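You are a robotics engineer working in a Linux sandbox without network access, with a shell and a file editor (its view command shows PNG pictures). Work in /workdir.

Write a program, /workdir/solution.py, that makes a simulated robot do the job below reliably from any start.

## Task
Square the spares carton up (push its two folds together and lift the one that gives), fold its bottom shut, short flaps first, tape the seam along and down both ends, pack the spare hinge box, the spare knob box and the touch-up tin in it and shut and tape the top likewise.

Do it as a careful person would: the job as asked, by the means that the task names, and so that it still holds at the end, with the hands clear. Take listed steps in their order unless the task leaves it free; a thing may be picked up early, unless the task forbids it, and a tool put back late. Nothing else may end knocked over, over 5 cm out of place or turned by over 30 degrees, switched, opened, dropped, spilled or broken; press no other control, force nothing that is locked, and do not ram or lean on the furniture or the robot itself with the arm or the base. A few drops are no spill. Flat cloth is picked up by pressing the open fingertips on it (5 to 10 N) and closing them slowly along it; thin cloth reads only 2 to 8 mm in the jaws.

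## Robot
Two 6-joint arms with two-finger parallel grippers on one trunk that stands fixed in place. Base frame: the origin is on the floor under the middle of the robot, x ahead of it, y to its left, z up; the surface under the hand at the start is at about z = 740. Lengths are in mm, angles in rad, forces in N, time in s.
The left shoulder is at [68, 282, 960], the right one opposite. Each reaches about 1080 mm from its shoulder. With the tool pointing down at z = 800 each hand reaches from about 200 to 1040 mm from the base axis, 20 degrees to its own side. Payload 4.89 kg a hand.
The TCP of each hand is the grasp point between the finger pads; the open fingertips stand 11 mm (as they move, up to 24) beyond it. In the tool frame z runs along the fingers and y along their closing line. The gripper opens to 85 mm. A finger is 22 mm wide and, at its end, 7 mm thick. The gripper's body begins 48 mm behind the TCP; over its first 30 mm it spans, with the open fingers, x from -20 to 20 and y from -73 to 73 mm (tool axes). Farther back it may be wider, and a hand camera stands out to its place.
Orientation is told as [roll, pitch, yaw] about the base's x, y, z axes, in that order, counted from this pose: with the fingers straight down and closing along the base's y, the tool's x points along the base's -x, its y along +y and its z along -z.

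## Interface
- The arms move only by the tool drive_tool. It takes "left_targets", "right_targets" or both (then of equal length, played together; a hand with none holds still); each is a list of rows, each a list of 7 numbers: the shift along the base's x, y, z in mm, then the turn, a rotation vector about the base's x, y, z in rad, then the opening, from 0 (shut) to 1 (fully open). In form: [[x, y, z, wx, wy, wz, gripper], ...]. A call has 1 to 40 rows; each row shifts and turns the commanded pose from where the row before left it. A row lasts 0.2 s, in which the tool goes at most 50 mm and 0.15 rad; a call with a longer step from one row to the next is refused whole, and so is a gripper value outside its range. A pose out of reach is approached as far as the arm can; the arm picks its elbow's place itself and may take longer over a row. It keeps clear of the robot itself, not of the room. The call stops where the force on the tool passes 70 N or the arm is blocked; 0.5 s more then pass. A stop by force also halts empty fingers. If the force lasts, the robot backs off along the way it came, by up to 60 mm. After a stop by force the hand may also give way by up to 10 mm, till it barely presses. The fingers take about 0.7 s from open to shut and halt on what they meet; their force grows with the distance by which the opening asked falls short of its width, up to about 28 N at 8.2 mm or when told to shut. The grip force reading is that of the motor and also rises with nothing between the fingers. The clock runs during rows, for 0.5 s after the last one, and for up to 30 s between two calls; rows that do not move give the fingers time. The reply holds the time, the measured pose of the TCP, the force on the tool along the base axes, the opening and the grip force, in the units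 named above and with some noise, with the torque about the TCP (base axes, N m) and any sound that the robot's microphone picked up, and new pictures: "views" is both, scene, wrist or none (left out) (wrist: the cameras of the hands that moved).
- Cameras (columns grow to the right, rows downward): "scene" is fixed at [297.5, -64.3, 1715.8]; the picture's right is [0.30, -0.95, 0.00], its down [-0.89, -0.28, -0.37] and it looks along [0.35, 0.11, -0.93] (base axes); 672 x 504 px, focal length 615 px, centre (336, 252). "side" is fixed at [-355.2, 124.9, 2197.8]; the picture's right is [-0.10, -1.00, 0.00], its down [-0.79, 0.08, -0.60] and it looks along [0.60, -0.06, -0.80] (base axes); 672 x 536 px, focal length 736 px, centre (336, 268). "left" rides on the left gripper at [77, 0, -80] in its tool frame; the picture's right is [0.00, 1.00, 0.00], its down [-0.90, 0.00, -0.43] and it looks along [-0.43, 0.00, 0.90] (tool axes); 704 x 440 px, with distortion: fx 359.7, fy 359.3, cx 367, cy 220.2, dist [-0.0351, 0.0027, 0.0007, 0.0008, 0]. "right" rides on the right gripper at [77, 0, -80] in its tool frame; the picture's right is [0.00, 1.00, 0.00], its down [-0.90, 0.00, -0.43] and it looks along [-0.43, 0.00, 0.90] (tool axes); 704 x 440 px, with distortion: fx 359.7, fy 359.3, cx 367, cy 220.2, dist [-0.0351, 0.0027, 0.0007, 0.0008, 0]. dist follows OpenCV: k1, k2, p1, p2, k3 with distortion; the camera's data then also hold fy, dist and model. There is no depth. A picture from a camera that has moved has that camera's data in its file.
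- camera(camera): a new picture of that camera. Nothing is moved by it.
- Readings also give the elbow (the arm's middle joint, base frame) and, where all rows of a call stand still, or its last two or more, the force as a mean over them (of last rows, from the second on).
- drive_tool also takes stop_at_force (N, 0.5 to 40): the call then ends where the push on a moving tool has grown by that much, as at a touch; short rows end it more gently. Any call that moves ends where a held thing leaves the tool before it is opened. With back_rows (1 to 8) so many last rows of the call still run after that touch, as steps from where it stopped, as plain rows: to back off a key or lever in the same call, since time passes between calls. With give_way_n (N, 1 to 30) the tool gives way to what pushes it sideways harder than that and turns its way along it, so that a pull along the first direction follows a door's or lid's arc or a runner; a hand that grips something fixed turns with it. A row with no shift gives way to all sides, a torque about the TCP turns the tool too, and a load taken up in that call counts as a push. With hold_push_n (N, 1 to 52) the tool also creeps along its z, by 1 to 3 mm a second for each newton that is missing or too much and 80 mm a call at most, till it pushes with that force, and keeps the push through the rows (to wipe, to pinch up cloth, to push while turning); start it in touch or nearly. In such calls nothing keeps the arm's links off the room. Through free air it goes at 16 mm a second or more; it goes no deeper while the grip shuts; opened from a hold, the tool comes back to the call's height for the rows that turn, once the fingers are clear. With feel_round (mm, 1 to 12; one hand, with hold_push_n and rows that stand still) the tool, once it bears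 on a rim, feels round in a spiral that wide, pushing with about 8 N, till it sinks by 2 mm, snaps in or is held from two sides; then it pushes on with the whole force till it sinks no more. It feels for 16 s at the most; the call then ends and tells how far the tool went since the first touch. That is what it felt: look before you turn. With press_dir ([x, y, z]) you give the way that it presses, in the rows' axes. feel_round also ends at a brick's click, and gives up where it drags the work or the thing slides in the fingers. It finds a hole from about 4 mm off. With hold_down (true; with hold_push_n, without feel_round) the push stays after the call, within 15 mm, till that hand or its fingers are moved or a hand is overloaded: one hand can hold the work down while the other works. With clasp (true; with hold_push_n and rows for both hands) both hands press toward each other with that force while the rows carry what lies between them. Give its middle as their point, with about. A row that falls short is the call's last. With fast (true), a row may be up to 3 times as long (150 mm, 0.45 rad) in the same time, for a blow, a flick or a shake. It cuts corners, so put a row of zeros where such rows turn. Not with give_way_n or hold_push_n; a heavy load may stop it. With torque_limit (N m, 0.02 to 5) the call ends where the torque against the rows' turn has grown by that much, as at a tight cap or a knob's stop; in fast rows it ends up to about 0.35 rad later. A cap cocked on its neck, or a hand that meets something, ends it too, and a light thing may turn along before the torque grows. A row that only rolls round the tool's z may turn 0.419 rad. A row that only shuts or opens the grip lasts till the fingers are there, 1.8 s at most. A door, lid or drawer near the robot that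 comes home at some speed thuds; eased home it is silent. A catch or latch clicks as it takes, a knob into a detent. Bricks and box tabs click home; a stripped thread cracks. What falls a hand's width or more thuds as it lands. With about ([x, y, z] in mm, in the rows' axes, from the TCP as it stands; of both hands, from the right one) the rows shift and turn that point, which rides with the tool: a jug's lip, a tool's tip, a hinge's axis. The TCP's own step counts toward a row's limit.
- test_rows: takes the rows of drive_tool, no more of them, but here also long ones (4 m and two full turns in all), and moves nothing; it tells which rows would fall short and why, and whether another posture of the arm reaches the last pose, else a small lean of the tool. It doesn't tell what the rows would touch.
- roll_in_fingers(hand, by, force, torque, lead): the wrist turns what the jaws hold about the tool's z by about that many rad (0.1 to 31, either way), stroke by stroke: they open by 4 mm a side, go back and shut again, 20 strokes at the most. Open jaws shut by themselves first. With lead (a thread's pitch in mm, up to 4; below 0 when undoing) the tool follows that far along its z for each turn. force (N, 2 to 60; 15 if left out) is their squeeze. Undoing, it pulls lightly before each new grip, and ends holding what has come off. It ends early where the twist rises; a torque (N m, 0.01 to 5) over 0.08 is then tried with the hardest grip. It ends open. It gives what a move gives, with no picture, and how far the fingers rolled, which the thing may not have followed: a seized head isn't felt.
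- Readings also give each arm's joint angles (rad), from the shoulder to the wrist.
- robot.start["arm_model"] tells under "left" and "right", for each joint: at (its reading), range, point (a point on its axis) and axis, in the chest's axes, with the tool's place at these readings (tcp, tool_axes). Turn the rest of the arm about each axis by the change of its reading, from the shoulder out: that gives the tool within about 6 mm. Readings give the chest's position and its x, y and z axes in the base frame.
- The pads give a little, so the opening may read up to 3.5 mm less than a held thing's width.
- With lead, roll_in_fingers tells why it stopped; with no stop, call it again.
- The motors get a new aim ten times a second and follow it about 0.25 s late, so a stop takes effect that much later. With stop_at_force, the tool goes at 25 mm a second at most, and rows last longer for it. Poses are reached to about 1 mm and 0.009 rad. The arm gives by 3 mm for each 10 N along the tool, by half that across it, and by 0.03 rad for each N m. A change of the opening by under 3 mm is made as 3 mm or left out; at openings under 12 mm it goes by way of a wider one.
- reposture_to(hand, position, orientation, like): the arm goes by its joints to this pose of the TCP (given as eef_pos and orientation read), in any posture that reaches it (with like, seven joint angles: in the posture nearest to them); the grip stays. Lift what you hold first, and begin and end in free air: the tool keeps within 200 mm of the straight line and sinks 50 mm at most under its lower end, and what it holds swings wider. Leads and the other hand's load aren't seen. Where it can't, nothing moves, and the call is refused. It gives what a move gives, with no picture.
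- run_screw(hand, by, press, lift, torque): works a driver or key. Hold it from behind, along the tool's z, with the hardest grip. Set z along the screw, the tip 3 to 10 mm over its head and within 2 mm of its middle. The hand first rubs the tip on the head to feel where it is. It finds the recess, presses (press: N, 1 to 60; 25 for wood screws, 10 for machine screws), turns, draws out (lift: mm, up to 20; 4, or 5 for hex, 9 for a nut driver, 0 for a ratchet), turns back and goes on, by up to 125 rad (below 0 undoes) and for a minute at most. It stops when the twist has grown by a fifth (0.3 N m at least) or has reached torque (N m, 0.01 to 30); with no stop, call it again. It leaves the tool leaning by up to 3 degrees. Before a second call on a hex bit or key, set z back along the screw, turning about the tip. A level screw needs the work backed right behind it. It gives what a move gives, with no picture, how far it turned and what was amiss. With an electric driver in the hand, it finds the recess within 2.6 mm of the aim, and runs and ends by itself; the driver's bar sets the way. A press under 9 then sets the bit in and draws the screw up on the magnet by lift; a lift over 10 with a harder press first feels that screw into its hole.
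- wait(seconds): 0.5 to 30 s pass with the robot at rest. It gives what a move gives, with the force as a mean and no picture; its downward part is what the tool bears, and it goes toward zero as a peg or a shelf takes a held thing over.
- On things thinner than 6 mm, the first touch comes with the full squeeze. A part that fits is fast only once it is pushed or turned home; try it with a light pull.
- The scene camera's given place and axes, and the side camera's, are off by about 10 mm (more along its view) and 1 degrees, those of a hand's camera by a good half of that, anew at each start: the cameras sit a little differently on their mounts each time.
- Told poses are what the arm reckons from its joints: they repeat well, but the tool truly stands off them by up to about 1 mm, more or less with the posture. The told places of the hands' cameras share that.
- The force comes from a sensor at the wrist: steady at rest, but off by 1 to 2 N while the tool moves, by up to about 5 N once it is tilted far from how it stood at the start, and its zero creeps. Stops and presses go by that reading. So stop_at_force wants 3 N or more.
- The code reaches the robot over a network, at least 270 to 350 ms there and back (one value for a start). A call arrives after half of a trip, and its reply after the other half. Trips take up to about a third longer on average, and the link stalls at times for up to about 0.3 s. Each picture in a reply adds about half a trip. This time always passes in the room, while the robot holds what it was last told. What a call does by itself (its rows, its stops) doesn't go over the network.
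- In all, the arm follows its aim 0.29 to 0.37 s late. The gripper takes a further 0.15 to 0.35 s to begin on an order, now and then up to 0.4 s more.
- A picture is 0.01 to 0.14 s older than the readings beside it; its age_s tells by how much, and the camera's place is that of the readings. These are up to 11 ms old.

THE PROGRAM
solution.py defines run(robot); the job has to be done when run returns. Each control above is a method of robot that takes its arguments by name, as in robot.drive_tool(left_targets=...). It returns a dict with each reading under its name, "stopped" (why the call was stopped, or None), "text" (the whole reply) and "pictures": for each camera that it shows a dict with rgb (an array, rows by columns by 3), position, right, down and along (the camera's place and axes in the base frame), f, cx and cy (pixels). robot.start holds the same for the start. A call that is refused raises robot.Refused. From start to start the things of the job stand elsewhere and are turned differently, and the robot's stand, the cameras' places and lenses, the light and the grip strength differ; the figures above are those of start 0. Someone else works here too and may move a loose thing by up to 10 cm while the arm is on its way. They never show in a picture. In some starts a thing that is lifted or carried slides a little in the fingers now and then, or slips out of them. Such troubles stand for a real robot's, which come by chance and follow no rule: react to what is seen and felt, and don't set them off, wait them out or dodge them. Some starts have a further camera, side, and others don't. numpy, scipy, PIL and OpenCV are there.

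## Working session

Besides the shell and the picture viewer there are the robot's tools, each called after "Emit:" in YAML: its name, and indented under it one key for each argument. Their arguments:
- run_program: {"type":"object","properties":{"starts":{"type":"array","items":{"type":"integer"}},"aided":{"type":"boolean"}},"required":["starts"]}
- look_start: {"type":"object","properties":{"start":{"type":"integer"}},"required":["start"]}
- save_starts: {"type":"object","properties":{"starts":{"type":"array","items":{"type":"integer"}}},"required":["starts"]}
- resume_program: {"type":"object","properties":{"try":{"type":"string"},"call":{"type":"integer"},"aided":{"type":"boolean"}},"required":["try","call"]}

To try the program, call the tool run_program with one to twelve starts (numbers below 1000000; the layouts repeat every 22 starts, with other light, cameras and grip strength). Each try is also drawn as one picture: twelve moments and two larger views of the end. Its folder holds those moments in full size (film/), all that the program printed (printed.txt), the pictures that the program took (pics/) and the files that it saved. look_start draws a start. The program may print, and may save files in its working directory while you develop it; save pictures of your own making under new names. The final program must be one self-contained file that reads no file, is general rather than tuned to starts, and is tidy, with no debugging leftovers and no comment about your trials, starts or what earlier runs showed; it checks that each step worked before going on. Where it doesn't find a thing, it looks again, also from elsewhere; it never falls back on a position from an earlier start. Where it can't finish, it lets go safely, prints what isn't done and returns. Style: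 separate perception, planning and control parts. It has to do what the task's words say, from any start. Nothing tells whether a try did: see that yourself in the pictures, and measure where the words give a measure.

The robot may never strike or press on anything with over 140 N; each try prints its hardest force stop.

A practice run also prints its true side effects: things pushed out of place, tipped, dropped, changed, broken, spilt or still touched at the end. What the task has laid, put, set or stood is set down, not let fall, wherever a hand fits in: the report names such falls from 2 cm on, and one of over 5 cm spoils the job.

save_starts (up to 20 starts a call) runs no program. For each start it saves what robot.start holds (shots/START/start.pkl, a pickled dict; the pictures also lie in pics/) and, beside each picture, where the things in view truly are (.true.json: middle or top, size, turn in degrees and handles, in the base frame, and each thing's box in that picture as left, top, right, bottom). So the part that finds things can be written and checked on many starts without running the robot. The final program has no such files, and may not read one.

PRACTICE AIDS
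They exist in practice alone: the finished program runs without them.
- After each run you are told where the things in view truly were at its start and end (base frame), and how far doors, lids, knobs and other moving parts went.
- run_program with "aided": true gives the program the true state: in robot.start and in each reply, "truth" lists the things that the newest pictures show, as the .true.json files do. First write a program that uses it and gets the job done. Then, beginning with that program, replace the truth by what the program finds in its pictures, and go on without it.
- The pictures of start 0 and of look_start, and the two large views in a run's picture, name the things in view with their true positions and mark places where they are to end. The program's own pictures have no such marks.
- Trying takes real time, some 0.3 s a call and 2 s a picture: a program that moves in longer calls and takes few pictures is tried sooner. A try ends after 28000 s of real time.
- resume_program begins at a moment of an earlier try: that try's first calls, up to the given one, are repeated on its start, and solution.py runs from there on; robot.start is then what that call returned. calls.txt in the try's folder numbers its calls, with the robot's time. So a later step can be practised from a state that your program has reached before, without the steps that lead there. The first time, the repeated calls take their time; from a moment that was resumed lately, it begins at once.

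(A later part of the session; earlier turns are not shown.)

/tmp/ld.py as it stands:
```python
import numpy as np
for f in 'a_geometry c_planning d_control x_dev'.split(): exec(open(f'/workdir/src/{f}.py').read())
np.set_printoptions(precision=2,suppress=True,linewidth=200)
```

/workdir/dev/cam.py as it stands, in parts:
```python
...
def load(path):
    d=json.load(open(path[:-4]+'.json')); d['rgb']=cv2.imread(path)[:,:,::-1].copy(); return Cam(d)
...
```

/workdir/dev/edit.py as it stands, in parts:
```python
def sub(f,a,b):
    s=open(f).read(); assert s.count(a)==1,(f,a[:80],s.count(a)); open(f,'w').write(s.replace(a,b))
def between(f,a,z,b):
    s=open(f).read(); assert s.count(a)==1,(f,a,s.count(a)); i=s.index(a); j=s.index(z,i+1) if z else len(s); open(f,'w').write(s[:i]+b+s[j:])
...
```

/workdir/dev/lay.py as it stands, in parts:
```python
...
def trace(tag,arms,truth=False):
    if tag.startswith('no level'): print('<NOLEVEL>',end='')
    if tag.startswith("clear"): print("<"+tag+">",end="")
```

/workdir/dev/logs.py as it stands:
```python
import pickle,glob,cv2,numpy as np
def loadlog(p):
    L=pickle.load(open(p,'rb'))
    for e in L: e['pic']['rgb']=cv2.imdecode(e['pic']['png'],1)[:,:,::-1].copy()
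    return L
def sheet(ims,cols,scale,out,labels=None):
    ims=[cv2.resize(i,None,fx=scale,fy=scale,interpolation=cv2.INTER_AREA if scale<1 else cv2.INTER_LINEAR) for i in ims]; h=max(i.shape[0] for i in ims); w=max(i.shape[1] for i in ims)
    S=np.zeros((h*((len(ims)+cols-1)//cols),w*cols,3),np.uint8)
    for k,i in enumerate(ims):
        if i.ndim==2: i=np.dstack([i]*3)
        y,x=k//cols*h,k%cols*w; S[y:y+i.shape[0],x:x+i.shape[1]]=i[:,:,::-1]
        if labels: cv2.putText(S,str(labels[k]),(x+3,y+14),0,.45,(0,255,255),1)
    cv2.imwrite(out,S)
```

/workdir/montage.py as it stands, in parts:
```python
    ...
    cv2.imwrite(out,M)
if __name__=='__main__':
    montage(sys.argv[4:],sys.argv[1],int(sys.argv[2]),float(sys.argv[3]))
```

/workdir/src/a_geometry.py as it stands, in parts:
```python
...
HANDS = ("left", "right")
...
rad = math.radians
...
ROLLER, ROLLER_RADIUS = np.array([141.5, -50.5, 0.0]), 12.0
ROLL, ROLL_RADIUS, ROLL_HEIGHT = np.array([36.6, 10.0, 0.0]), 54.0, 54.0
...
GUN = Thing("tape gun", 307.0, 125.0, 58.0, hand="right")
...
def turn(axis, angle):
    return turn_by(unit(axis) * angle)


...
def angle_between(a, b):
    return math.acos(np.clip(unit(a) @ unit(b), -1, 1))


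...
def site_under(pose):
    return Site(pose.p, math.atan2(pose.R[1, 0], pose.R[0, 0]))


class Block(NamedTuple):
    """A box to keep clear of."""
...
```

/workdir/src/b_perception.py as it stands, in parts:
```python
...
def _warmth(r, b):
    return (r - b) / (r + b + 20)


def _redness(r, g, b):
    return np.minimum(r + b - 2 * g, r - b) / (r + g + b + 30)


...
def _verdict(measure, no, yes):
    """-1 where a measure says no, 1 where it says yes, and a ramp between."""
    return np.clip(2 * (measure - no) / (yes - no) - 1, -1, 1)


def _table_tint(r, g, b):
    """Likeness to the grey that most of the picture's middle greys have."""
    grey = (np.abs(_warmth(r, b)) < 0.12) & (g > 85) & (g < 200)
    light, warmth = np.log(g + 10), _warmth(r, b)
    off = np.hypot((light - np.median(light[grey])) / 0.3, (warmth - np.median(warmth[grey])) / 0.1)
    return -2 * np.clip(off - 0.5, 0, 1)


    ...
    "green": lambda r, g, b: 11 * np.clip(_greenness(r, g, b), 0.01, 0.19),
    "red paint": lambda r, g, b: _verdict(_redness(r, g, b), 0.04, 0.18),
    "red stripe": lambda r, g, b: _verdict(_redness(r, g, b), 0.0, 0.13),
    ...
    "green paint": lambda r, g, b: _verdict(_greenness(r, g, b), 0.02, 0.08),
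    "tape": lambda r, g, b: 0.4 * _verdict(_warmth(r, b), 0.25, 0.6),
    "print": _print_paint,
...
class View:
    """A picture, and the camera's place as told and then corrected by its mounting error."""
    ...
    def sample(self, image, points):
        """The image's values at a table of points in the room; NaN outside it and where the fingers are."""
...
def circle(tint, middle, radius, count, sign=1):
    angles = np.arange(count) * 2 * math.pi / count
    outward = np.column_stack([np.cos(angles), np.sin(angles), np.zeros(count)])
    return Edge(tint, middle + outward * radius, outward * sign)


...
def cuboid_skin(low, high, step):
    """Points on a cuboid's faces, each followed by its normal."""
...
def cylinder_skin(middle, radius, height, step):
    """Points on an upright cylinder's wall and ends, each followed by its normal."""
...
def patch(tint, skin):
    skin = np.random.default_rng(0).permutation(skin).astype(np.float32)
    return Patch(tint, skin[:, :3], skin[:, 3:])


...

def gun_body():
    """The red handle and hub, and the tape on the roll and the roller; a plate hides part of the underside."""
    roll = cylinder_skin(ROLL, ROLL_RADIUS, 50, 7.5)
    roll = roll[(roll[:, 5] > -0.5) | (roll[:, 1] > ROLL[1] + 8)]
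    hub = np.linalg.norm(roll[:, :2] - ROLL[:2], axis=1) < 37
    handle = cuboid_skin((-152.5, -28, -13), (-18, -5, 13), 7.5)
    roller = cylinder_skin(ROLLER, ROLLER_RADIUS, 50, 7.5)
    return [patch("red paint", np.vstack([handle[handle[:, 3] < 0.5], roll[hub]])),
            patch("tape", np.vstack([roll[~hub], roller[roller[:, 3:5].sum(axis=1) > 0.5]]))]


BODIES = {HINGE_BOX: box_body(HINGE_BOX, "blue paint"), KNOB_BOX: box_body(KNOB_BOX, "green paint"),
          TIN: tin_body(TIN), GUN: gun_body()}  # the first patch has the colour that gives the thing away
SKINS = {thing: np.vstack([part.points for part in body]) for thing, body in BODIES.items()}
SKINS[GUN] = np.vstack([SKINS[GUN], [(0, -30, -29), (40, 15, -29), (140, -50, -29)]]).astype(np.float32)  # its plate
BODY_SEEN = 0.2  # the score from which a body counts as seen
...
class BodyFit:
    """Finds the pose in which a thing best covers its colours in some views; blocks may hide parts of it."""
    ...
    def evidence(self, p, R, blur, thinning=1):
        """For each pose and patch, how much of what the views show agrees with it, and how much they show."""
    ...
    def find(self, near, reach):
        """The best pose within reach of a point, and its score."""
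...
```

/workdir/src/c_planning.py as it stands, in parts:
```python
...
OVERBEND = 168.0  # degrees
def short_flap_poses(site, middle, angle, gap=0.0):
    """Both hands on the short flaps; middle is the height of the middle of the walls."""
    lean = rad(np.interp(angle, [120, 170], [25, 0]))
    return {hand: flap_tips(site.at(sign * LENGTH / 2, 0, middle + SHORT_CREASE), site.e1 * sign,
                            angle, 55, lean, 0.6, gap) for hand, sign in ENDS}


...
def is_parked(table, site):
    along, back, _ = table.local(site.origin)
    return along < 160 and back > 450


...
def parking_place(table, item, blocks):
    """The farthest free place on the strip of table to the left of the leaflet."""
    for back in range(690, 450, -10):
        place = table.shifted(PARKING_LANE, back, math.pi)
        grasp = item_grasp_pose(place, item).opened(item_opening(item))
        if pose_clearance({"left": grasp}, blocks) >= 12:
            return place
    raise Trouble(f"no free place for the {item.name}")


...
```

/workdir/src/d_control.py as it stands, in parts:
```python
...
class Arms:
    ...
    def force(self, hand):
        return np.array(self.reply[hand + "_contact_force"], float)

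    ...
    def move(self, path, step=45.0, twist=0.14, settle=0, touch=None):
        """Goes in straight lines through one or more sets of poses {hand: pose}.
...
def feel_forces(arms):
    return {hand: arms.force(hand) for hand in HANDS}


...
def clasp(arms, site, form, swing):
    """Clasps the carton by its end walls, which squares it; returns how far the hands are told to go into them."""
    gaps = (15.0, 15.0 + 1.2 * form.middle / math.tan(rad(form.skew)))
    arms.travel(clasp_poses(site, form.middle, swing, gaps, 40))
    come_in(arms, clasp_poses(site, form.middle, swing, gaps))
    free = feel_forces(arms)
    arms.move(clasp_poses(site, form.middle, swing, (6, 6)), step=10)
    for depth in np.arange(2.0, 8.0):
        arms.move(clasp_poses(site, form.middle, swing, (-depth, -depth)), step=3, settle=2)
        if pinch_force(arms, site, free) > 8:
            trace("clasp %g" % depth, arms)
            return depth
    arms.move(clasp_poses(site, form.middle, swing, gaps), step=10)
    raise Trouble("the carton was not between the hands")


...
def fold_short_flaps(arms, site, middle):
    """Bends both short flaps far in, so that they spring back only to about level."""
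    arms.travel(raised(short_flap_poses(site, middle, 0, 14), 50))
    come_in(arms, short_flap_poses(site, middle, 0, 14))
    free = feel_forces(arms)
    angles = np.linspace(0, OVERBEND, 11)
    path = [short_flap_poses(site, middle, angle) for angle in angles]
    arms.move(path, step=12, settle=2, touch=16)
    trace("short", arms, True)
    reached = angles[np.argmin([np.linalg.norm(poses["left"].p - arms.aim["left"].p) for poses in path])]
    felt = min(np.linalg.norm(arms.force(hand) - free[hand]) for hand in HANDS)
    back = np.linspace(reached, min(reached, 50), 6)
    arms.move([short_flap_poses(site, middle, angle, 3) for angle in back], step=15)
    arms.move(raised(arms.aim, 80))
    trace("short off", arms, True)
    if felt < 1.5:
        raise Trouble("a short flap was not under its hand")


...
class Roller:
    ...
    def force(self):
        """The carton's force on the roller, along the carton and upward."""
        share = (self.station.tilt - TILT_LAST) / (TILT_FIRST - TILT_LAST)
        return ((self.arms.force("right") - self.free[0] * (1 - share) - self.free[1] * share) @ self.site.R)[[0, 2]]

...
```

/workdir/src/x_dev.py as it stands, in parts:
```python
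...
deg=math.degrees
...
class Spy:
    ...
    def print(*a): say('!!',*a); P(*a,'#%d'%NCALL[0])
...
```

```bash
cd /workdir; cat dev/edit.py; cat dev/bodyset.py; cat dev/ld.py | head -40; ls /tmp/bodyset.pkl /tmp/t*.py; grep -h "^short \|short off" runs/050_start*/out.txt | head -40
```

```text
def sub(f,a,b):
    s=open(f).read(); assert s.count(a)==1,(f,a[:80],s.count(a)); open(f,'w').write(s.replace(a,b))
def between(f,a,z,b):
    s=open(f).read(); assert s.count(a)==1,(f,a,s.count(a)); i=s.index(a); j=s.index(z,i+1) if z else len(s); open(f,'w').write(s[:i]+b+s[j:])
G,P,C,J,B,XD=['/workdir/src/'+n+'.py' for n in ('a_geometry','c_planning','d_control','e_job','b_perception','x_dev')]
# collects all logged inspections with truth -> /tmp/bodyset.pkl
import pickle,glob,numpy as np
S=[]
for p in sorted(glob.glob('/workdir/runs/0[3-9]*_start*/log.pkl')):
    try: L=pickle.load(open(p,'rb'))
    except Exception: continue
    for i,e in enumerate(L):
        if e['tag'].startswith('inspect') and 'boards' in e:
            name=e['tag'][8:]; F=[e]
            for f in L[max(0,i-3):i][::-1]:
                if f['tag'] or f['cam']!=e['cam']: break
                F.append(f)
            t=[t for f in F for t in f['truth'] if t['name'].endswith(name)]
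            if t: S.append(dict(id=p.split('/')[-2]+':%d'%e['n'],name=name,F=[(f['cam'],f['pic'],f['error']) for f in F],boards=e['boards'],pose=e['pose'],truth=t[0]))
pickle.dump(S,open('/tmp/bodyset.pkl','wb'))
import collections; print(collections.Counter((s['name'],round(s['truth']['tilt']/30)*30) for s in S))
import numpy as np
for f in 'a_geometry b_perception c_planning d_control e_job x_dev'.split(): exec(compile(open(f'/workdir/src/{f}.py').read(),f,'exec'))
np.set_printoptions(precision=2,suppress=True,linewidth=200)
exec(open('/workdir/dev/logs.py').read())
def ortho(view,site,z,w,h,res):
    i,j=np.meshgrid(np.arange(w)-w/2+.5,np.arange(h)-h/2+.5); P=site.world(np.dstack([i*res,-j*res,np.full(i.shape,z)]))
    return np.nan_to_num(view.sample(view.rgb.astype(np.float32),P)).astype(np.uint8)
def truth_of(L):
    T={}
    for e in L:
        for t in e['truth']: T[t['name']]=t
    return T
def tsite(t): return Site(t['centre'],rad(t['yaw']))
def ttable(T): return Site(Site(T['red tape gun']['centre'],rad(-45)).at(-820,-207),rad(-45))
def err(found,true,period=2*math.pi):
    s,sc=found; d=true.local(s.origin); return '%5.1f %5.1f %5.1f s%.2f'%(d[0],d[1],deg(wrap(s.yaw-true.yaw,period)),sc)
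/tmp/bodyset.pkl
/tmp/t.py
/tmp/t1.py
/tmp/t10.py
/tmp/t11.py
/tmp/t12.py
/tmp/t13.py
/tmp/t14.py
/tmp/t15.py
/tmp/t2.py
/tmp/t20.py
/tmp/t21.py
/tmp/t22.py
/tmp/t23.py
/tmp/t24.py
/tmp/t25.py
/tmp/t26.py
/tmp/t27.py
/tmp/t28.py
/tmp/t29.py
/tmp/t3.py
/tmp/t30.py
/tmp/t31.py
/tmp/t32.py
/tmp/t33.py
/tmp/t34.py
/tmp/t4.py
/tmp/t5.py
/tmp/t6.py
/tmp/t7.py
/tmp/t8.py
/tmp/t9.py
  short off #138 |l F[ 0.5  0.3 -0.1] w51.3 |r F[-1.3 -0.3  0.4] w51.3 
  short off #357 |l F[0.3 0.5 0.3] w51.3 |r F[-0.6 -0.6  0. ] w50.8 
  short off #367 |l F[0.5 0.2 0.2] w51.3 |r F[-0.3 -1.1  0.1] w50.8 
  short off #136 |l F[-1.1  0.5 -0.1] w51.3 |r F[0.6 2.  0.9] w51.3 
  short off #374 |l F[-0.7  0.3 -0.5] w50.8 |r F[0.5 2.1 1.4] w51.3 
  short off #139 |l F[ 2.2  0.4 -0.1] w51.1 |r F[ 0.5  0.8 -0.6] w51.1 
  short off #149 |l F[ 1.6  0.7 -0.4] w51.1 |r F[-0.4  1.1 -0.4] w51.1 
  short off #375 |l F[ 1.7  0.1 -0.3] w50.9 |r F[-0.8  0.5 -1. ] w51.1 
  short off #136 |l F[-0.7  0.2  1.1] w51.3 |r F[-0.8 -0.5  2.3] w50.7 
  short off #420 |l F[-0.9 -0.5  1.6] w51.3 |r F[-0.5 -0.   2.1] w51.3 
  short off #156 |l F[ 0.6 -0.8 -1.7] w51.2 |r F[-0.2  0.2 -0.1] w51.2 
  short off #395 |l F[ 0.9 -1.6 -3. ] w51.2 |r F[-0.1 -0.6 -0.2] w51.2 
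  short off #139 |l F[-0.1  0.6  0.8] w51.2 |r F[-0.9 -0.  -1.3] w51.2 
  short off #375 |l F[-0.1  0.3  0.5] w51.2 |r F[-0.5 -0.9 -1.6] w51.2 
  short off #169 |l F[ 0.5 -0.1  0. ] w51.1 |r F[-1.8  1.1  0. ] w51.1 
  short off #405 |l F[ 0.9 -0.2  0.9] w51.1 |r F[-1.6  1.5  0.5] w51.1 
  short off #136 |l F[1.2 1.6 0.3] w51.2 |r F[-0.1  0.3 -0.6] w51.2 
  short off #368 |l F[1.2 0.8 0.3] w51.2 |r F[ 0.   1.6 -0.9] w51.2 
  short off #146 |l F[-1.  0.  0.] w50.8 |r F[-0.6 -0.8  0.4] w51.2 
  short off #448 |l F[-0.7  0.1  0.3] w51.2 |r F[-1.8  0.7  0.7] w50.8 
```

```bash
cd /workdir; grep -h " short #" runs/050_start*/out.txt | head -40; cat dev/logs.py; cat /tmp/t34.py; cat /tmp/t33.py
```

```text
  short #136 |l F[ 2.5 -0.6  1.6] w51.3 |r F[-3.   1.1  2. ] w51.3 
  short #355 |l F[3.7 1.6 1.2] w51.3 |r F[-2.  -0.3  1.4] w50.8 
  short #365 |l F[2.5 1.2 2.8] w51.3 |r F[-1.6  0.4  1.8] w50.8 
  short #134 |l F[2.4 0.6 0.1] w51.3 |r F[-3.   0.8  1. ] w51.3 
  short #372 |l F[ 3.5  0.  -0.3] w50.8 |r F[-3.2  0.1  1.8] w51.3 
  short #137 |l F[ 2.9 -0.   0.3] w51.1 |r F[-3.4 -0.4  0.6] w51.1 
  short #147 |l F[2.7 1.4 1.7] w51.1 |r F[-3.7 -0.6  0.9] w51.1 
  short #373 |l F[ 3.1 -0.3  0.3] w50.9 |r F[-4.5  0.3 -0.6] w51.1 
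  short #134 |l F[1.5 0.9 2. ] w51.3 |r F[-3.5  0.9  0.6] w50.7 
  short #418 |l F[2.2 1.1 2.8] w51.3 |r F[-3.  -0.5  0.5] w51.3 
  short #154 |l F[ 2.7 -0.2  1. ] w51.2 |r F[-2.8  0.6  0.2] w51.2 
  short #393 |l F[2.8 1.6 0.6] w51.2 |r F[-2.6  0.3 -1.7] w51.2 
  short #137 |l F[ 2.5 -0.   0.7] w51.2 |r F[-2.8 -0.3  1.7] w51.2 
  short #373 |l F[2.4 0.5 1.1] w51.2 |r F[-3.  -0.2  0.6] w51.2 
  short #167 |l F[3.1 0.  0.8] w51.6 |r F[-2.8  0.1  1.8] w51.1 
  short #403 |l F[3.2 1.  1.9] w51.1 |r F[-3.8  1.   1. ] w51.1 
  short #134 |l F[3.  0.9 2.8] w51.2 |r F[-3.3  0.3  0.6] w51.2 
  short #366 |l F[ 4.  -0.7  0.8] w51.2 |r F[-3.5 -1.1  1.8] w51.2 
  short #144 |l F[1.9 0.  0.8] w50.8 |r F[-3.4  1.1  0.6] w51.2 
  short #446 |l F[3.3 1.7 1.5] w51.2 |r F[-4.6  1.5  0.5] w50.8 
import pickle,glob,cv2,numpy as np
def loadlog(p):
    L=pickle.load(open(p,'rb'))
    for e in L: e['pic']['rgb']=cv2.imdecode(e['pic']['png'],1)[:,:,::-1].copy()
    return L
def sheet(ims,cols,scale,out,labels=None):
    ims=[cv2.resize(i,None,fx=scale,fy=scale,interpolation=cv2.INTER_AREA if scale<1 else cv2.INTER_LINEAR) for i in ims]; h=max(i.shape[0] for i in ims); w=max(i.shape[1] for i in ims)
    S=np.zeros((h*((len(ims)+cols-1)//cols),w*cols,3),np.uint8)
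    for k,i in enumerate(ims):
        if i.ndim==2: i=np.dstack([i]*3)
        y,x=k//cols*h,k%cols*w; S[y:y+i.shape[0],x:x+i.shape[1]]=i[:,:,::-1]
        if labels: cv2.putText(S,str(labels[k]),(x+3,y+14),0,.45,(0,255,255),1)
    cv2.imwrite(out,S)
exec(open('/workdir/dev/ld.py').read())
import resource,json
def mem(tag):
t0=0; mem('import')
import glob
V=[]
for f in sorted(glob.glob('runs/048_start135/pics/*.json'))[4:]:
    d=json.load(open(f)); cam=f.split('_')[-1][:-5]; d['rgb']=cv2.imread(f[:-4]+'png')[:,:,::-1].copy(); V.append(View(cam,d))
print([v.camera[0] for v in V]); mem('load')
for v in V[:2]: s=locate([v],TABLE_SHAPE,AHEAD,250,rad(12)); mem('table %.2f'%s.score)
eyes=Eyes.__new__(Eyes); corner,*views=eyes.calibrate(V[2:]); mem('calibrate')
table,score=locate([corner],TABLE_SHAPE,s.site,40,rad(3)); mem('corner %.2f'%score)
lf,score=locate(views,LEAFLET_SHAPE,table.shifted(450,480),(80,60),rad(10)); mem('leaflet %.2f'%score)
over=views[:3]+[v for v in views if v.camera=='right'][:1]
for th in (*ITEMS,GUN,CARTON):
    s=max((search(v,th,table) for v in over),key=lambda s:s.score); mem('%s %.2f'%(th.name,s.score))
f=BodyFit(KNOB_BOX,views[:4],list(furniture(table).values())); mem('fit init'); print(f.find(table.at(200,150),300)[1]); mem('find')
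del f
f=BodyFit(GUN,views,list(furniture(table).values())); mem('fit init'); print(f.find(table.at(400,300),700)[1]); mem('find')
exec(open('/workdir/dev/lay.py').read())
st=pickle.load(open('runs/047_start108/states.pkl','rb'))[7]; table=Site(*st['table']); Bs=Site(*st['B']); top=HALF_OPEN+HALF_SHUT
for z in (145,180,220,260):
  for tilt in (-10,-4,5):
    p=taping_pose(Bs,-160,z,tilt); l=side_hold_pose(Bs,HALF_OPEN)
    print(z,tilt,'margin %.2f'%joint_margin(joints_for('right',p)),np.round(joints_for('right',p),2),'gap %.0f'%pose_clearance({'left':l,'right':p},[],{'right':GUN_LOAD}),'%.0f'%pose_clearance({'left':l.moved(Z*30).backed(60),'right':p},[],{'right':GUN_LOAD}),'%.0f'%pose_clearance({'right':p},[],{'right':GUN_LOAD}))
```

```bash
cd /workdir; cat > /tmp/e1.py <<'EOF'
exec(open('/workdir/dev/edit.py').read())
sub(P,'''    return along < 160 and back > 450
''','''    return along < 160 and back > 370
''')
sub(P,'''    """The farthest free place on the strip of table to the left of the leaflet."""
    for back in range(690, 450, -10):
''','''    """A free place on the strip of table to the left of the leaflet, far enough back to leave room for more."""
    for back in (*range(690, 375, -10), *range(700, 790, 10)):
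''')
sub(C,'''    free = feel_forces(arms)
    angles = np.linspace(0, OVERBEND, 11)
    path = [short_flap_poses(site, middle, angle) for angle in angles]
    arms.move(path, step=12, settle=2, touch=16)
    trace("short", arms, True)
    reached = angles[np.argmin([np.linalg.norm(poses["left"].p - arms.aim["left"].p) for poses in path])]
    felt = min(np.linalg.norm(arms.force(hand) - free[hand]) for hand in HANDS)
''','''    free, felt = feel_forces(arms), np.zeros(2)
    angles = np.linspace(0, OVERBEND, 11)
    path = [short_flap_poses(site, middle, angle) for angle in angles]
    for part in (path[:7], path[7:]):
        blocked = arms.move(part, step=12, settle=2, touch=16)
        felt = np.maximum(felt, [np.linalg.norm(arms.force(hand) - free[hand]) for hand in HANDS])
        trace("short %s" % felt, arms)
        if blocked:
            break
    reached = angles[np.argmin([np.linalg.norm(poses["left"].p - arms.aim["left"].p) for poses in path])]
''')
sub(C,'''    if felt < 1.5:
''','''    if felt.min() < 1.0:
''')
EOF
python3 /tmp/e1.py; cat /tmp/t6.py | head -40; cat dev/lay.py | head -60
```

```text
exec(open('/workdir/dev/lay.py').read())
import sys
for k in map(int,sys.argv[1:]):
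    T,table,gun=layout(k); r=FakeRobot(); arms=Arms(r); sc=Scout(arms,None); sc.set_table(table); A,Bs=choose_sites(table)
    if "carton leaflet" in T: arms.blocks.update(leaflet_blocks(tsite(T["carton leaflet"]),(6,8)))
    print(k,'s_c%.0f'%table.local(Bs.origin)[0],end=' ')
    its=[i for i in ITEMS if i.name in T]
    for i in its: sc.note(i,tsite(T[i.name]))
    sc.note(GUN,gun); t0=time.time()
    try:
        for i in sorted(its,key=lambda i:-table.local(sc.places[i].origin)[1]):
            place,room=choose_grasp(i,sc.places[i],sc.blocks_but(i),arms.aim['left']); g=item_grasp_pose(place,i).opened(.55)
            r.put(arms,left=g.moved(Z*CARRY_HEIGHT)); arms.loads['left']=thing_balls(i,g.inverse().then(flat_pose(i,place))); sc.forget(i)
            pl=parking_place(table,i,sc.blocks_but(i))
            arms.carry('left',item_grasp_pose(table.shifted(PARKING_LANE,LANE_END,math.pi),i,CARRY_HEIGHT),item_grasp_pose(pl,i,CARRY_HEIGHT)); sc.note(i,pl); print(r.stat(),end=' ')
        print('| pack',end=' '); sc.places[CARTON]=Bs; arms.blocks[CARTON]=carton_block(Bs,UPRIGHT_OPEN)
        for i in its:
            place,room=choose_grasp(i,sc.places[i],sc.blocks_but(i),end_view_poses('left',Bs,UPRIGHT_OPEN).__next__()); g=item_grasp_pose(place,i).opened(.55)
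            r.put(arms,left=g.moved(Z*CARRY_HEIGHT)); arms.loads['left']=thing_balls(i,g.inverse().then(flat_pose(i,place))); sc.forget(i)
            arms.carry('left',*packing_way(table,Bs,i,arms.aim['left'])[0]); print(r.stat(),end=' ')
        del arms.loads['left']; print('| gun %.0f'%pose_clearance({'right':staging_poses(table,Bs,190)[0].opened(0)},list(furniture(table).values()),{'right':GUN_LOAD}),end=' '); sc.forget(GUN)
        for form,after in ((UPTURNED_FOLDED,UPTURNED_SHUT),(UPRIGHT_FOLDED,UPRIGHT_SHUT)):
            arms.blocks[CARTON]=carton_block(Bs,form); rest=gun_rest(gun,0 if can_grasp(gun_grasp_pose(gun)) else 20)
            r.put(arms,right=gun_grasp_pose(rest).moved(Z*GUN_CARRY).opened(0),left=seam_hold_pose(Bs,form.middle)); arms.loads['right']=GUN_LOAD
            st=staging_poses(table,Bs,after.top)
            for j,p in enumerate(st): (arms.travel({"right":p}) if j else arms.carry("right",p)); print(r.stat(),end=' ')
            arms.blocks[CARTON]=carton_block(Bs,after)
            r.put(arms,right=taping_pose(Bs,-160,after.top+70,5),left=side_hold_pose(Bs,form.middle,30).backed(60))
            for j,p in enumerate((*st[1::-1],gun_grasp_pose(gun_rest(gun)).moved(Z*GUN_CARRY))): (arms.travel({"right":p}) if j==1 else arms.carry("right",p)); print(r.stat(),end=' ')
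            print(';',end=' ')
    except Trouble as e: print('TROUBLE',e,end='')
    print('%.0fs'%(time.time()-t0))
exec(open('/workdir/dev/ld.py').read())
import json,glob,time
def truth(k):
    T={}
    for kk in (k+22,k):
      for f in glob.glob(f'/workdir/shots/{kk}/**/*.true.json',recursive=True):
        d=json.load(open(f)); d=d if isinstance(d,list) else d.get('things') or list(d.values())[0]
        for t in d: T[t['name']]=t
    return T
GP=json.load(open('/workdir/gunpos.json'))
def layout(k):
    T=truth(k); g=T.get('red tape gun') or dict(centre=GP[str(k)],yaw=55)
    table=Site(Site(g['centre'],rad(-45)).at(-820,-207),rad(-45)); return T,table,tsite(g)
class FakeRobot:
    class Refused(Exception): pass
    def __init__(s):
        s.P={h:rest_pose(h).opened(1.0) for h in HANDS}; s.start=s.reply(); s.rows=0; s.top=0
    def reply(s,stopped=None):
        r=dict(stopped=stopped,time_s=0,pictures={})
        for h,p in s.P.items(): r.update({h+'_eef_pos':p.p,h+'_orientation':Rotation.from_matrix(p.R@TOOL_DOWN.T).as_euler('xyz'),h+'_width':85*p.g+12,h+'_contact_force':np.zeros(3)})
        return r
    def drive_tool(s,**k):
        for h in HANDS:
            for r in k.get(h+'_targets',[]):
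                p=s.P[h]; s.P[h]=Pose(p.p+r[:3],turn_by(r[3:6])@p.R,r[6]); s.rows+=1; s.top=max(s.top,s.P[h].p[2]-740)
                assert np.linalg.norm(r[:3])<=50 and np.linalg.norm(r[3:6])<=.15
        return s.reply()
    def put(s,arms,**poses):
        s.P.update(poses); arms.reply=s.reply(); arms.aim.update(poses)
    def stat(s):
        x='%d/%.0f'%(s.rows,s.top); s.rows=s.top=0; return x
def trace(tag,arms,truth=False):
    if tag.startswith('no level'): print('<NOLEVEL>',end='')
    if tag.startswith("clear"): print("<"+tag+">",end="")
```

```bash
cd /workdir; cat > dev/bodybench.py <<'EOF'
exec(open('/workdir/dev/ld.py').read())
import sys,time
S=pickle.load(open('/tmp/bodyset.pkl','rb'))
def views_of(s):
    V=[]
    for cam,pic,e in s['F']:
        pic=dict(pic); pic['rgb']=cv2.imdecode(pic['png'],1)[:,:,::-1].copy(); V.append(View(cam,pic,e))
    return V
TH={t.name:t for t in BODIES}
def bench(sel):
    out=[]
    for s in sel:
        th=TH[s['name']]; V=views_of(s); t=s['truth']; c=np.array(t['centre'],float)
        pose,score=BodyFit(th,V,[Block(*b) for b in s['boards']]).find(c+(20,-15,0),300)
        tilt=deg(angle_between(pose.R[:,2],Z)); yaw=deg(site_under(pose).yaw)
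        out.append((score,np.linalg.norm(pose.p-c),abs(tilt-t['tilt'])))
        print(s['id'],len(V),'s%.2f d%.1f'%out[-1][:2],pose.p-c,'tilt %.0f/%.0f yaw %.0f/%.0f'%(tilt,t['tilt'],yaw,t['yaw']),flush=True)
    return np.array(out)
if __name__=='__main__':
    G=[s for s in S if s['name']=='tape gun']
    if sys.argv[1]=='flip': bench([s for s in G if s['truth']['tilt']>150])
    else: bench([s for s in G if s['truth']['tilt']<=150][::int(sys.argv[2])])
EOF
time python3 dev/bodybench.py flip; time python3 dev/bodybench.py other 2
```

```text
050_start189:442 4 s0.22 d2.2 [-1.27  1.57 -0.87] tilt 176/176 yaw -68/-69
050_start189:450 4 s0.37 d187.2 [-43.54 172.4   58.51] tilt 147/175 yaw 118/-70
050_start189:458 4 s0.29 d4.0 [-3.84 -0.54  1.09] tilt 176/174 yaw -70/-72
050_start189:466 4 s0.20 d2.8 [1.82 2.11 0.17] tilt 174/176 yaw -71/-73
050_start189:474 4 s0.00 d243.6 [ 96.8   44.18 219.1 ] tilt 96/174 yaw 5/-73
050_start189:512 4 s0.33 d205.5 [ -9.01 203.89  24.39] tilt 164/175 yaw 101/-80
050_start189:520 4 s0.49 d185.5 [ -2.35 185.28   8.35] tilt 158/176 yaw 101/-81
050_start189:536 4 s0.59 d183.9 [ -6.79 183.58   9.45] tilt 154/176 yaw 103/-78
050_start189:552 4 s0.52 d186.4 [-26.61 184.14  11.55] tilt 153/174 yaw 108/-73
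050_start189:568 4 s0.52 d185.5 [-41.83 180.43  10.79] tilt 155/175 yaw 113/-68
050_start189:584 4 s0.18 d55.8 [ 0.46 16.58 53.3 ] tilt 98/176 yaw -66/-63
050_start189:607 4 s0.45 d2.1 [-2.05 -0.56  0.27] tilt 174/175 yaw -48/-49
050_start189:615 4 s0.09 d142.8 [-43.78 134.41  20.02] tilt 161/176 yaw -62/-50
050_start189:624 4 s0.45 d2.4 [-2.33 -0.05 -0.73] tilt 176/174 yaw -49/-52
050_start189:632 4 s0.46 d184.7 [-85.21 163.59   9.88] tilt 160/176 yaw 129/-52
050_start189:640 4 s0.54 d183.1 [-91.03 158.82   1.36] tilt 171/174 yaw 130/-50
050_start189:678 4 s0.53 d202.7 [-83.91 183.21  21.73] tilt 41/174 yaw 99/-34
050_start189:686 4 s0.39 d187.0 [-79.54 164.83  38.3 ] tilt 126/176 yaw 115/-32
044_start65:168 4 s0.26 d2.3 [ 2.12 -0.8   0.01] tilt 1/0 yaw 51/51
044_start65:509 4 s0.33 d1.9 [ 1.6  -0.99  0.14] tilt 1/0 yaw 36/35
047_start102:191 4 s0.48 d2.1 [-1.6   0.    1.35] tilt 89/90 yaw 108/108
047_start102:216 4 s0.49 d2.3 [-1.81  0.72  1.25] tilt 89/90 yaw 99/99
047_start102:250 4 s0.47 d2.4 [-1.92  0.43  1.42] tilt 89/90 yaw 98/98
047_start106:233 4 s0.36 d1.1 [ 1.04  0.29 -0.38] tilt 1/0 yaw 53/52
047_start106:385 4 s0.34 d0.9 [ 0.84 -0.26 -0.24] tilt 1/0 yaw 53/52
047_start110:195 4 s0.54 d1.7 [-1.71 -0.26  0.26] tilt 1/0 yaw -2/-2
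047_start110:221 4 s0.44 d0.8 [-0.73  0.   -0.25] tilt 1/0 yaw 55/55
047_start110:355 4 s0.49 d0.8 [-0.81 -0.09  0.02] tilt 1/0 yaw 55/55
047_start110:467 4 s0.49 d0.8 [-0.63 -0.1  -0.5 ] tilt 2/0 yaw 55/55
047_start110:557 4 s0.50 d1.6 [-1.23  0.87 -0.47] tilt 2/0 yaw 55/54
047_start110:673 4 s0.49 d1.0 [-0.94 -0.04 -0.35] tilt 2/0 yaw 55/55
047_start110:815 4 s0.50 d1.3 [-1.16  0.37 -0.5 ] tilt 1/0 yaw 55/55
047_start110:931 4 s0.49 d1.7 [-1.55  0.77 -0.01] tilt 1/0 yaw 55/55
047_start110:1022 4 s0.49 d1.4 [-1.12  0.89 -0.2 ] tilt 1/0 yaw 55/55
047_start111:220 4 s0.52 d1.5 [ 1.35  0.56 -0.45] tilt 2/0 yaw 54/55
047_start111:304 4 s0.52 d2.2 [ 1.4   1.58 -0.58] tilt 2/0 yaw 83/83
047_start111:417 4 s0.52 d1.8 [ 1.51  0.86 -0.54] tilt 2/0 yaw 54/55
047_start111:509 4 s0.52 d1.7 [ 1.48  0.81 -0.33] tilt 2/0 yaw 55/55
047_start111:625 4 s0.52 d1.0 [ 0.66  0.57 -0.49] tilt 2/0 yaw 54/55
047_start111:753 4 s0.52 d1.2 [ 0.97  0.53 -0.46] tilt 2/0 yaw 55/55
047_start111:836 4 s0.62 d2.0 [-1.51  1.2  -0.4 ] tilt 3/0 yaw -92/-91
047_start111:904 4 s0.52 d2.0 [ 1.27  1.44 -0.38] tilt 2/0 yaw 54/55
047_start112:215 4 s0.47 d2.5 [-2.   -0.84  1.28] tilt 90/90 yaw 88/87
047_start112:294 4 s0.51 d1.3 [-1.24  0.38 -0.3 ] tilt 2/0 yaw 55/55
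047_start112:390 4 s0.51 d1.1 [-1.07  0.18 -0.01] tilt 2/0 yaw 55/55
047_start112:528 4 s0.51 d0.9 [-0.82  0.25 -0.06] tilt 2/0 yaw 54/55
047_start112:664 4 s0.51 d0.8 [-0.79  0.07 -0.29] tilt 2/0 yaw 55/55
047_start112:801 4 s0.51 d0.7 [-0.64 -0.05 -0.09] tilt 2/0 yaw 55/55
047_start112:917 4 s0.51 d1.3 [-0.83  0.91 -0.25] tilt 2/0 yaw 55/55
047_start112:1053 4 s0.51 d1.2 [-0.99  0.76 -0.09] tilt 1/0 yaw 55/55
047_start112:1190 4 s0.51 d1.2 [-1.21  0.07 -0.13] tilt 2/0 yaw 55/55
049_start157:208 4 s0.45 d2.8 [-1.59  1.68  1.5 ] tilt 89/90 yaw 134/134
049_start157:380 4 s0.57 d3.7 [-3.22  1.63 -0.62] tilt 3/0 yaw -95/-94
049_start157:404 4 s0.43 d1.8 [-1.27  1.25  0.08] tilt 2/0 yaw -100/-100
049_start161:433 4 s0.45 d4.1 [ 2.23 -0.71 -3.4 ] tilt 91/90 yaw -67/-66
049_start161:468 4 s0.35 d2.8 [ 2.58 -1.18 -0.2 ] tilt 1/0 yaw 63/63
049_start172:270 4 s0.54 d1.9 [ 1.86 -0.2  -0.09] tilt 1/0 yaw 56/56
050_start193:422 4 s0.43 d1.1 [0.41 0.96 0.29] tilt 3/0 yaw -108/-108
real	1m23.622s
user	1m53.582s
sys	0m1.793s

real	3m14.830s
user	4m24.060s
sys	0m2.672s
```

```bash
cd /workdir; cat > /tmp/t40.py <<'EOF'
exec(open('/workdir/dev/bodybench.py').read().split("if __name__")[0])
F={s['id'].split(':')[1]:s for s in S if s['id'].startswith('050_start189') and s['name']=='tape gun'}
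ims=[]
for n in ('450','536','640'):
    ims+=[v.rgb for v in views_of(F[n])]
sheet(ims,4,0.7,'/workdir/v/a.png')
EOF
python3 /tmp/t40.py
```

```text
(no output)
```

View /workdir/v/a.png

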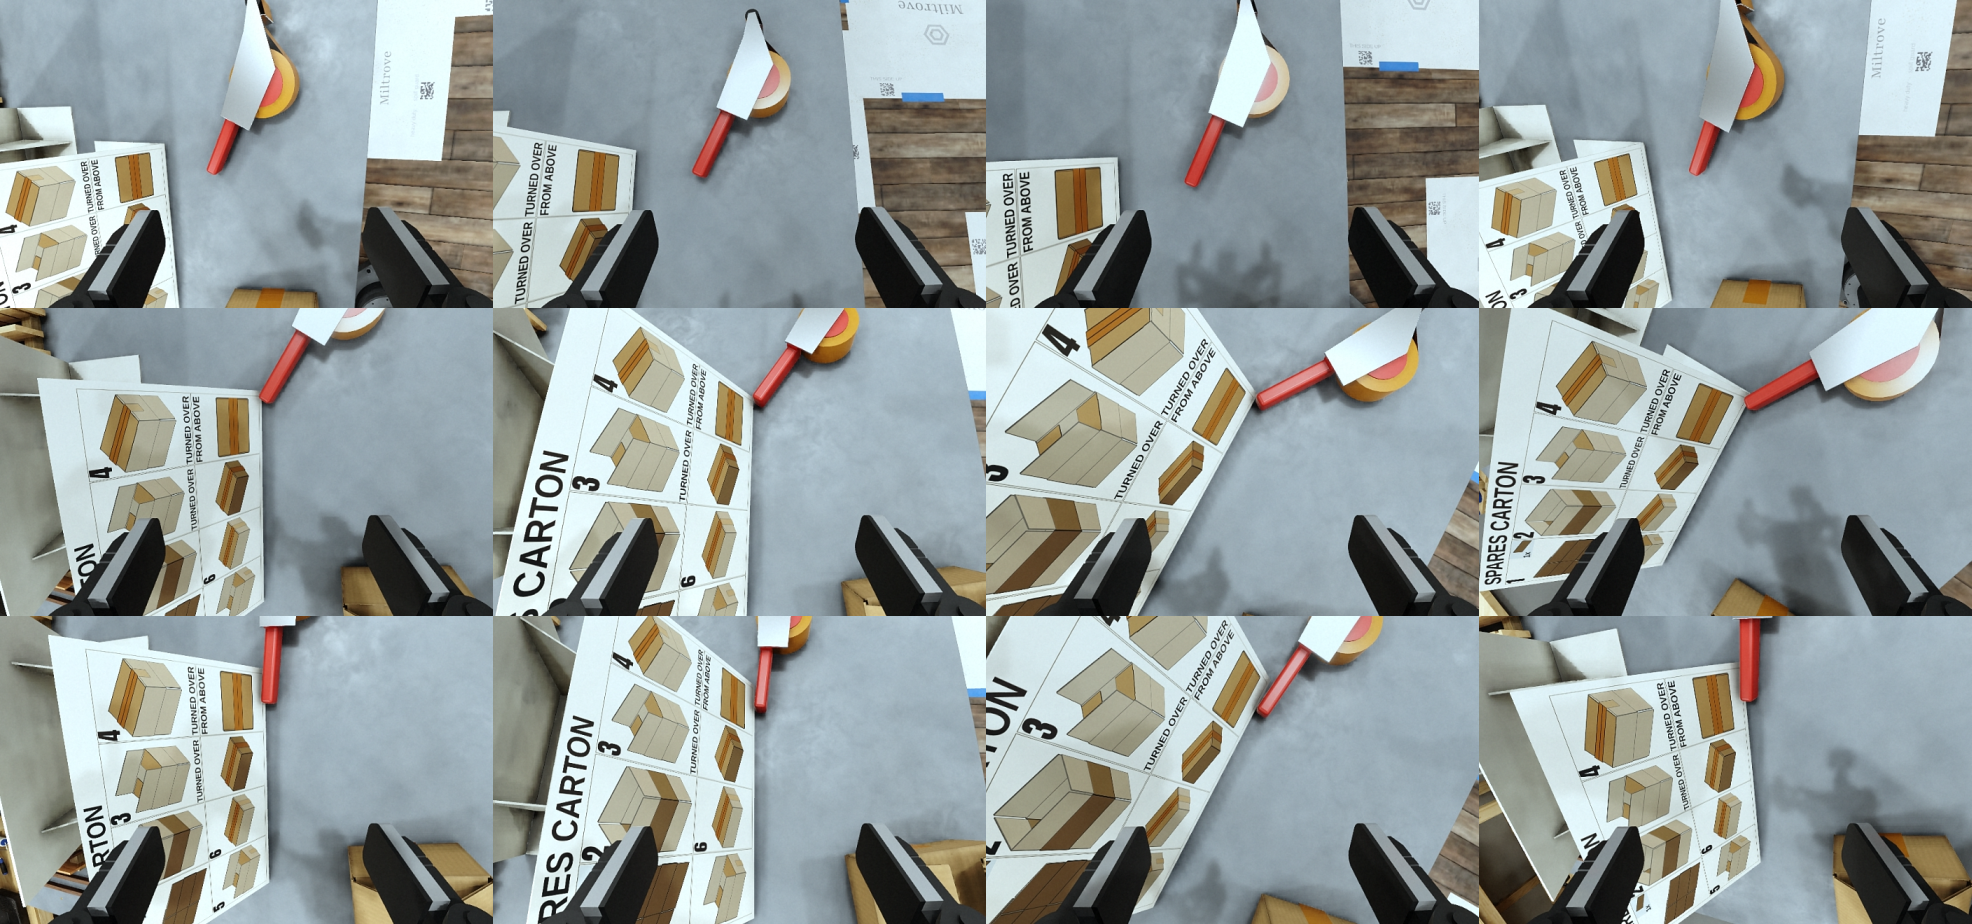

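```bash
cd /workdir; cat > /tmp/e2.py <<'EOF'
exec(open('/workdir/dev/edit.py').read())
sub(B,'''def _table_tint(r, g, b):''','''def _glare(r):
    """By how much a warm colour has paled where the red channel is at its limit."""
    return 1 + 3 * np.clip((r - 235) / 15, 0, 1)


def _table_tint(r, g, b):''')
sub(B,'''_verdict(_redness(r, g, b), 0.04, 0.18),''','''_verdict(_redness(r, g, b) * _glare(r), 0.04, 0.18),''')
sub(B,'''0.4 * _verdict(_warmth(r, b), 0.25, 0.6),''','''0.4 * _verdict(_warmth(r, b) * _glare(r), 0.25, 0.6),''')
between(B,'def gun_body():','BODIES =','''def gun_body():
    """The red handle and hub, and the tape on the roll and the roller, except where the plate under it hides them."""
    def bare(skin):
        x, y, z, _, _, normal_z = skin.T
        return skin[(normal_z > 0.5) | (x < -42) | (y > 26) | ((z > 0) & (y < -25))]

    roll = bare(cylinder_skin(ROLL, ROLL_RADIUS, 50, 7.5))
    hub = np.linalg.norm(roll[:, :2] - ROLL[:2], axis=1) < 37
    handle = bare(cuboid_skin((-152.5, -28, -13), (-18, -5, 13), 7.5))
    roller = cylinder_skin(ROLLER, ROLLER_RADIUS, 50, 7.5)
    return [patch("red paint", np.vstack([handle[handle[:, 3] < 0.5], roll[hub]])),
            patch("tape", np.vstack([roll[~hub], roller[roller[:, 3:5].sum(axis=1) > 0.5]]))]


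''')
EOF
cp src/b_perception.py /tmp/b_old.py; python3 /tmp/e2.py; python3 dev/bodybench.py flip
```

```text
050_start189:442 4 s0.31 d29.8 [-0.15  4.44 29.46] tilt 85/176 yaw -76/-69
050_start189:450 4 s0.62 d196.9 [-42.84 189.41  32.47] tilt 161/175 yaw 114/-70
050_start189:458 4 s0.44 d3.2 [-2.75 -1.61  0.44] tilt 179/174 yaw -69/-72
050_start189:466 4 s0.41 d196.6 [-33.66 192.48  22.05] tilt 165/176 yaw 111/-73
050_start189:474 4 s0.00 d256.7 [ 37.66 -85.93 238.89] tilt 106/174 yaw -101/-73
050_start189:512 4 s0.63 d194.3 [ -8.56 193.83  11.09] tilt 166/175 yaw 103/-80
050_start189:520 4 s0.73 d193.7 [ -4.96 193.33  11.3 ] tilt 155/176 yaw 101/-81
050_start189:536 4 s0.75 d195.2 [ -6.46 195.06  -1.3 ] tilt 177/176 yaw 102/-78
050_start189:552 4 s0.69 d194.4 [-28.57 192.01   9.33] tilt 153/174 yaw 108/-73
050_start189:568 4 s0.79 d194.4 [-45.19 188.83   9.6 ] tilt 155/175 yaw 113/-68
050_start189:584 4 s0.64 d193.5 [-59.37 184.18   0.95] tilt 177/176 yaw 117/-63
050_start189:607 4 s0.56 d17.8 [-5.66 -0.55 16.84] tilt 168/175 yaw -49/-49
050_start189:615 4 s0.69 d197.0 [-100.18  169.65    1.17] tilt 172/176 yaw 130/-50
050_start189:624 4 s0.67 d195.8 [-104.26  165.72    3.18] tilt 172/174 yaw 131/-52
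050_start189:632 4 s0.70 d197.5 [-97.32 171.36  13.24] tilt 167/176 yaw 131/-52
050_start189:640 4 s0.42 d38.4 [22.58 15.27 27.04] tilt 14/174 yaw -52/-50
050_start189:678 4 s0.56 d200.5 [-93.84 176.18  18.75] tilt 124/174 yaw 116/-34
050_start189:686 4 s0.38 d189.8 [-81.93 170.3   17.45] tilt 154/176 yaw 116/-32
```

```bash
cd /workdir; cat > /tmp/t41.py <<'EOF'
exec(open('/workdir/dev/bodybench.py').read().split("if __name__")[0])
F={s['id'].split(':')[1]:s for s in S if s['id'].startswith('050_start189') and s['name']=='tape gun'}
ims=[]
for n in ('450','607'):
    s=F[n]; t=s['truth']; V=views_of(s); fit=BodyFit(GUN,V,[Block(*b) for b in s['boards']])
    p=np.array([t['centre']],float); R=(turn(Z,rad(t['yaw']))@turn(X,math.pi))[None]
    print(n,fit.evidence(p,R,1.0)[:,0])
    pose,sc=fit.find(p[0],300); print(fit.evidence(pose.p[None],pose.R[None],1.0)[:,0])
    for v in V:
        im=cv2.resize(v.rgb,None,fx=3,fy=3,interpolation=cv2.INTER_CUBIC); pts=[]
        for tint,P_,N in BODIES[GUN]:
            W=p[0]+P_@R[0].T; vis=((v.position-W)*(N@R[0].T)).sum(1)>0; W=W[vis]
            ver=v.sample(v.tint(tint,1.0),W[None])[0]
            uv=cv2.projectPoints((W-v.position)@v.R,np.zeros(3),np.zeros(3),v.K,v.dist)[0][:,0]
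            for (u,w),x in zip(uv,ver):
                if np.isfinite(x): cv2.circle(im,(int(u*3+1),int(w*3+1)),2,(0,255,0) if x>0 else (0,0,255),-1); pts.append((u*3,w*3))
        c=np.mean(pts,0).astype(int); im=cv2.copyMakeBorder(im,450,450,450,450,0); ims.append(im[c[1]+100:c[1]+800,c[0]+210:c[0]+690])
sheet(ims,4,1,'/workdir/v/a.png')
EOF
python3 /tmp/t41.py
```

```text
450 [[171.31 -17.39]
 [278.35 158.56]]
[[137.51  -0.71]
 [194.46   1.78]]
607 [[112.33   5.87]
 [200.89  71.3 ]]
[[167.07   0.08]
 [206.29  62.26]]
```

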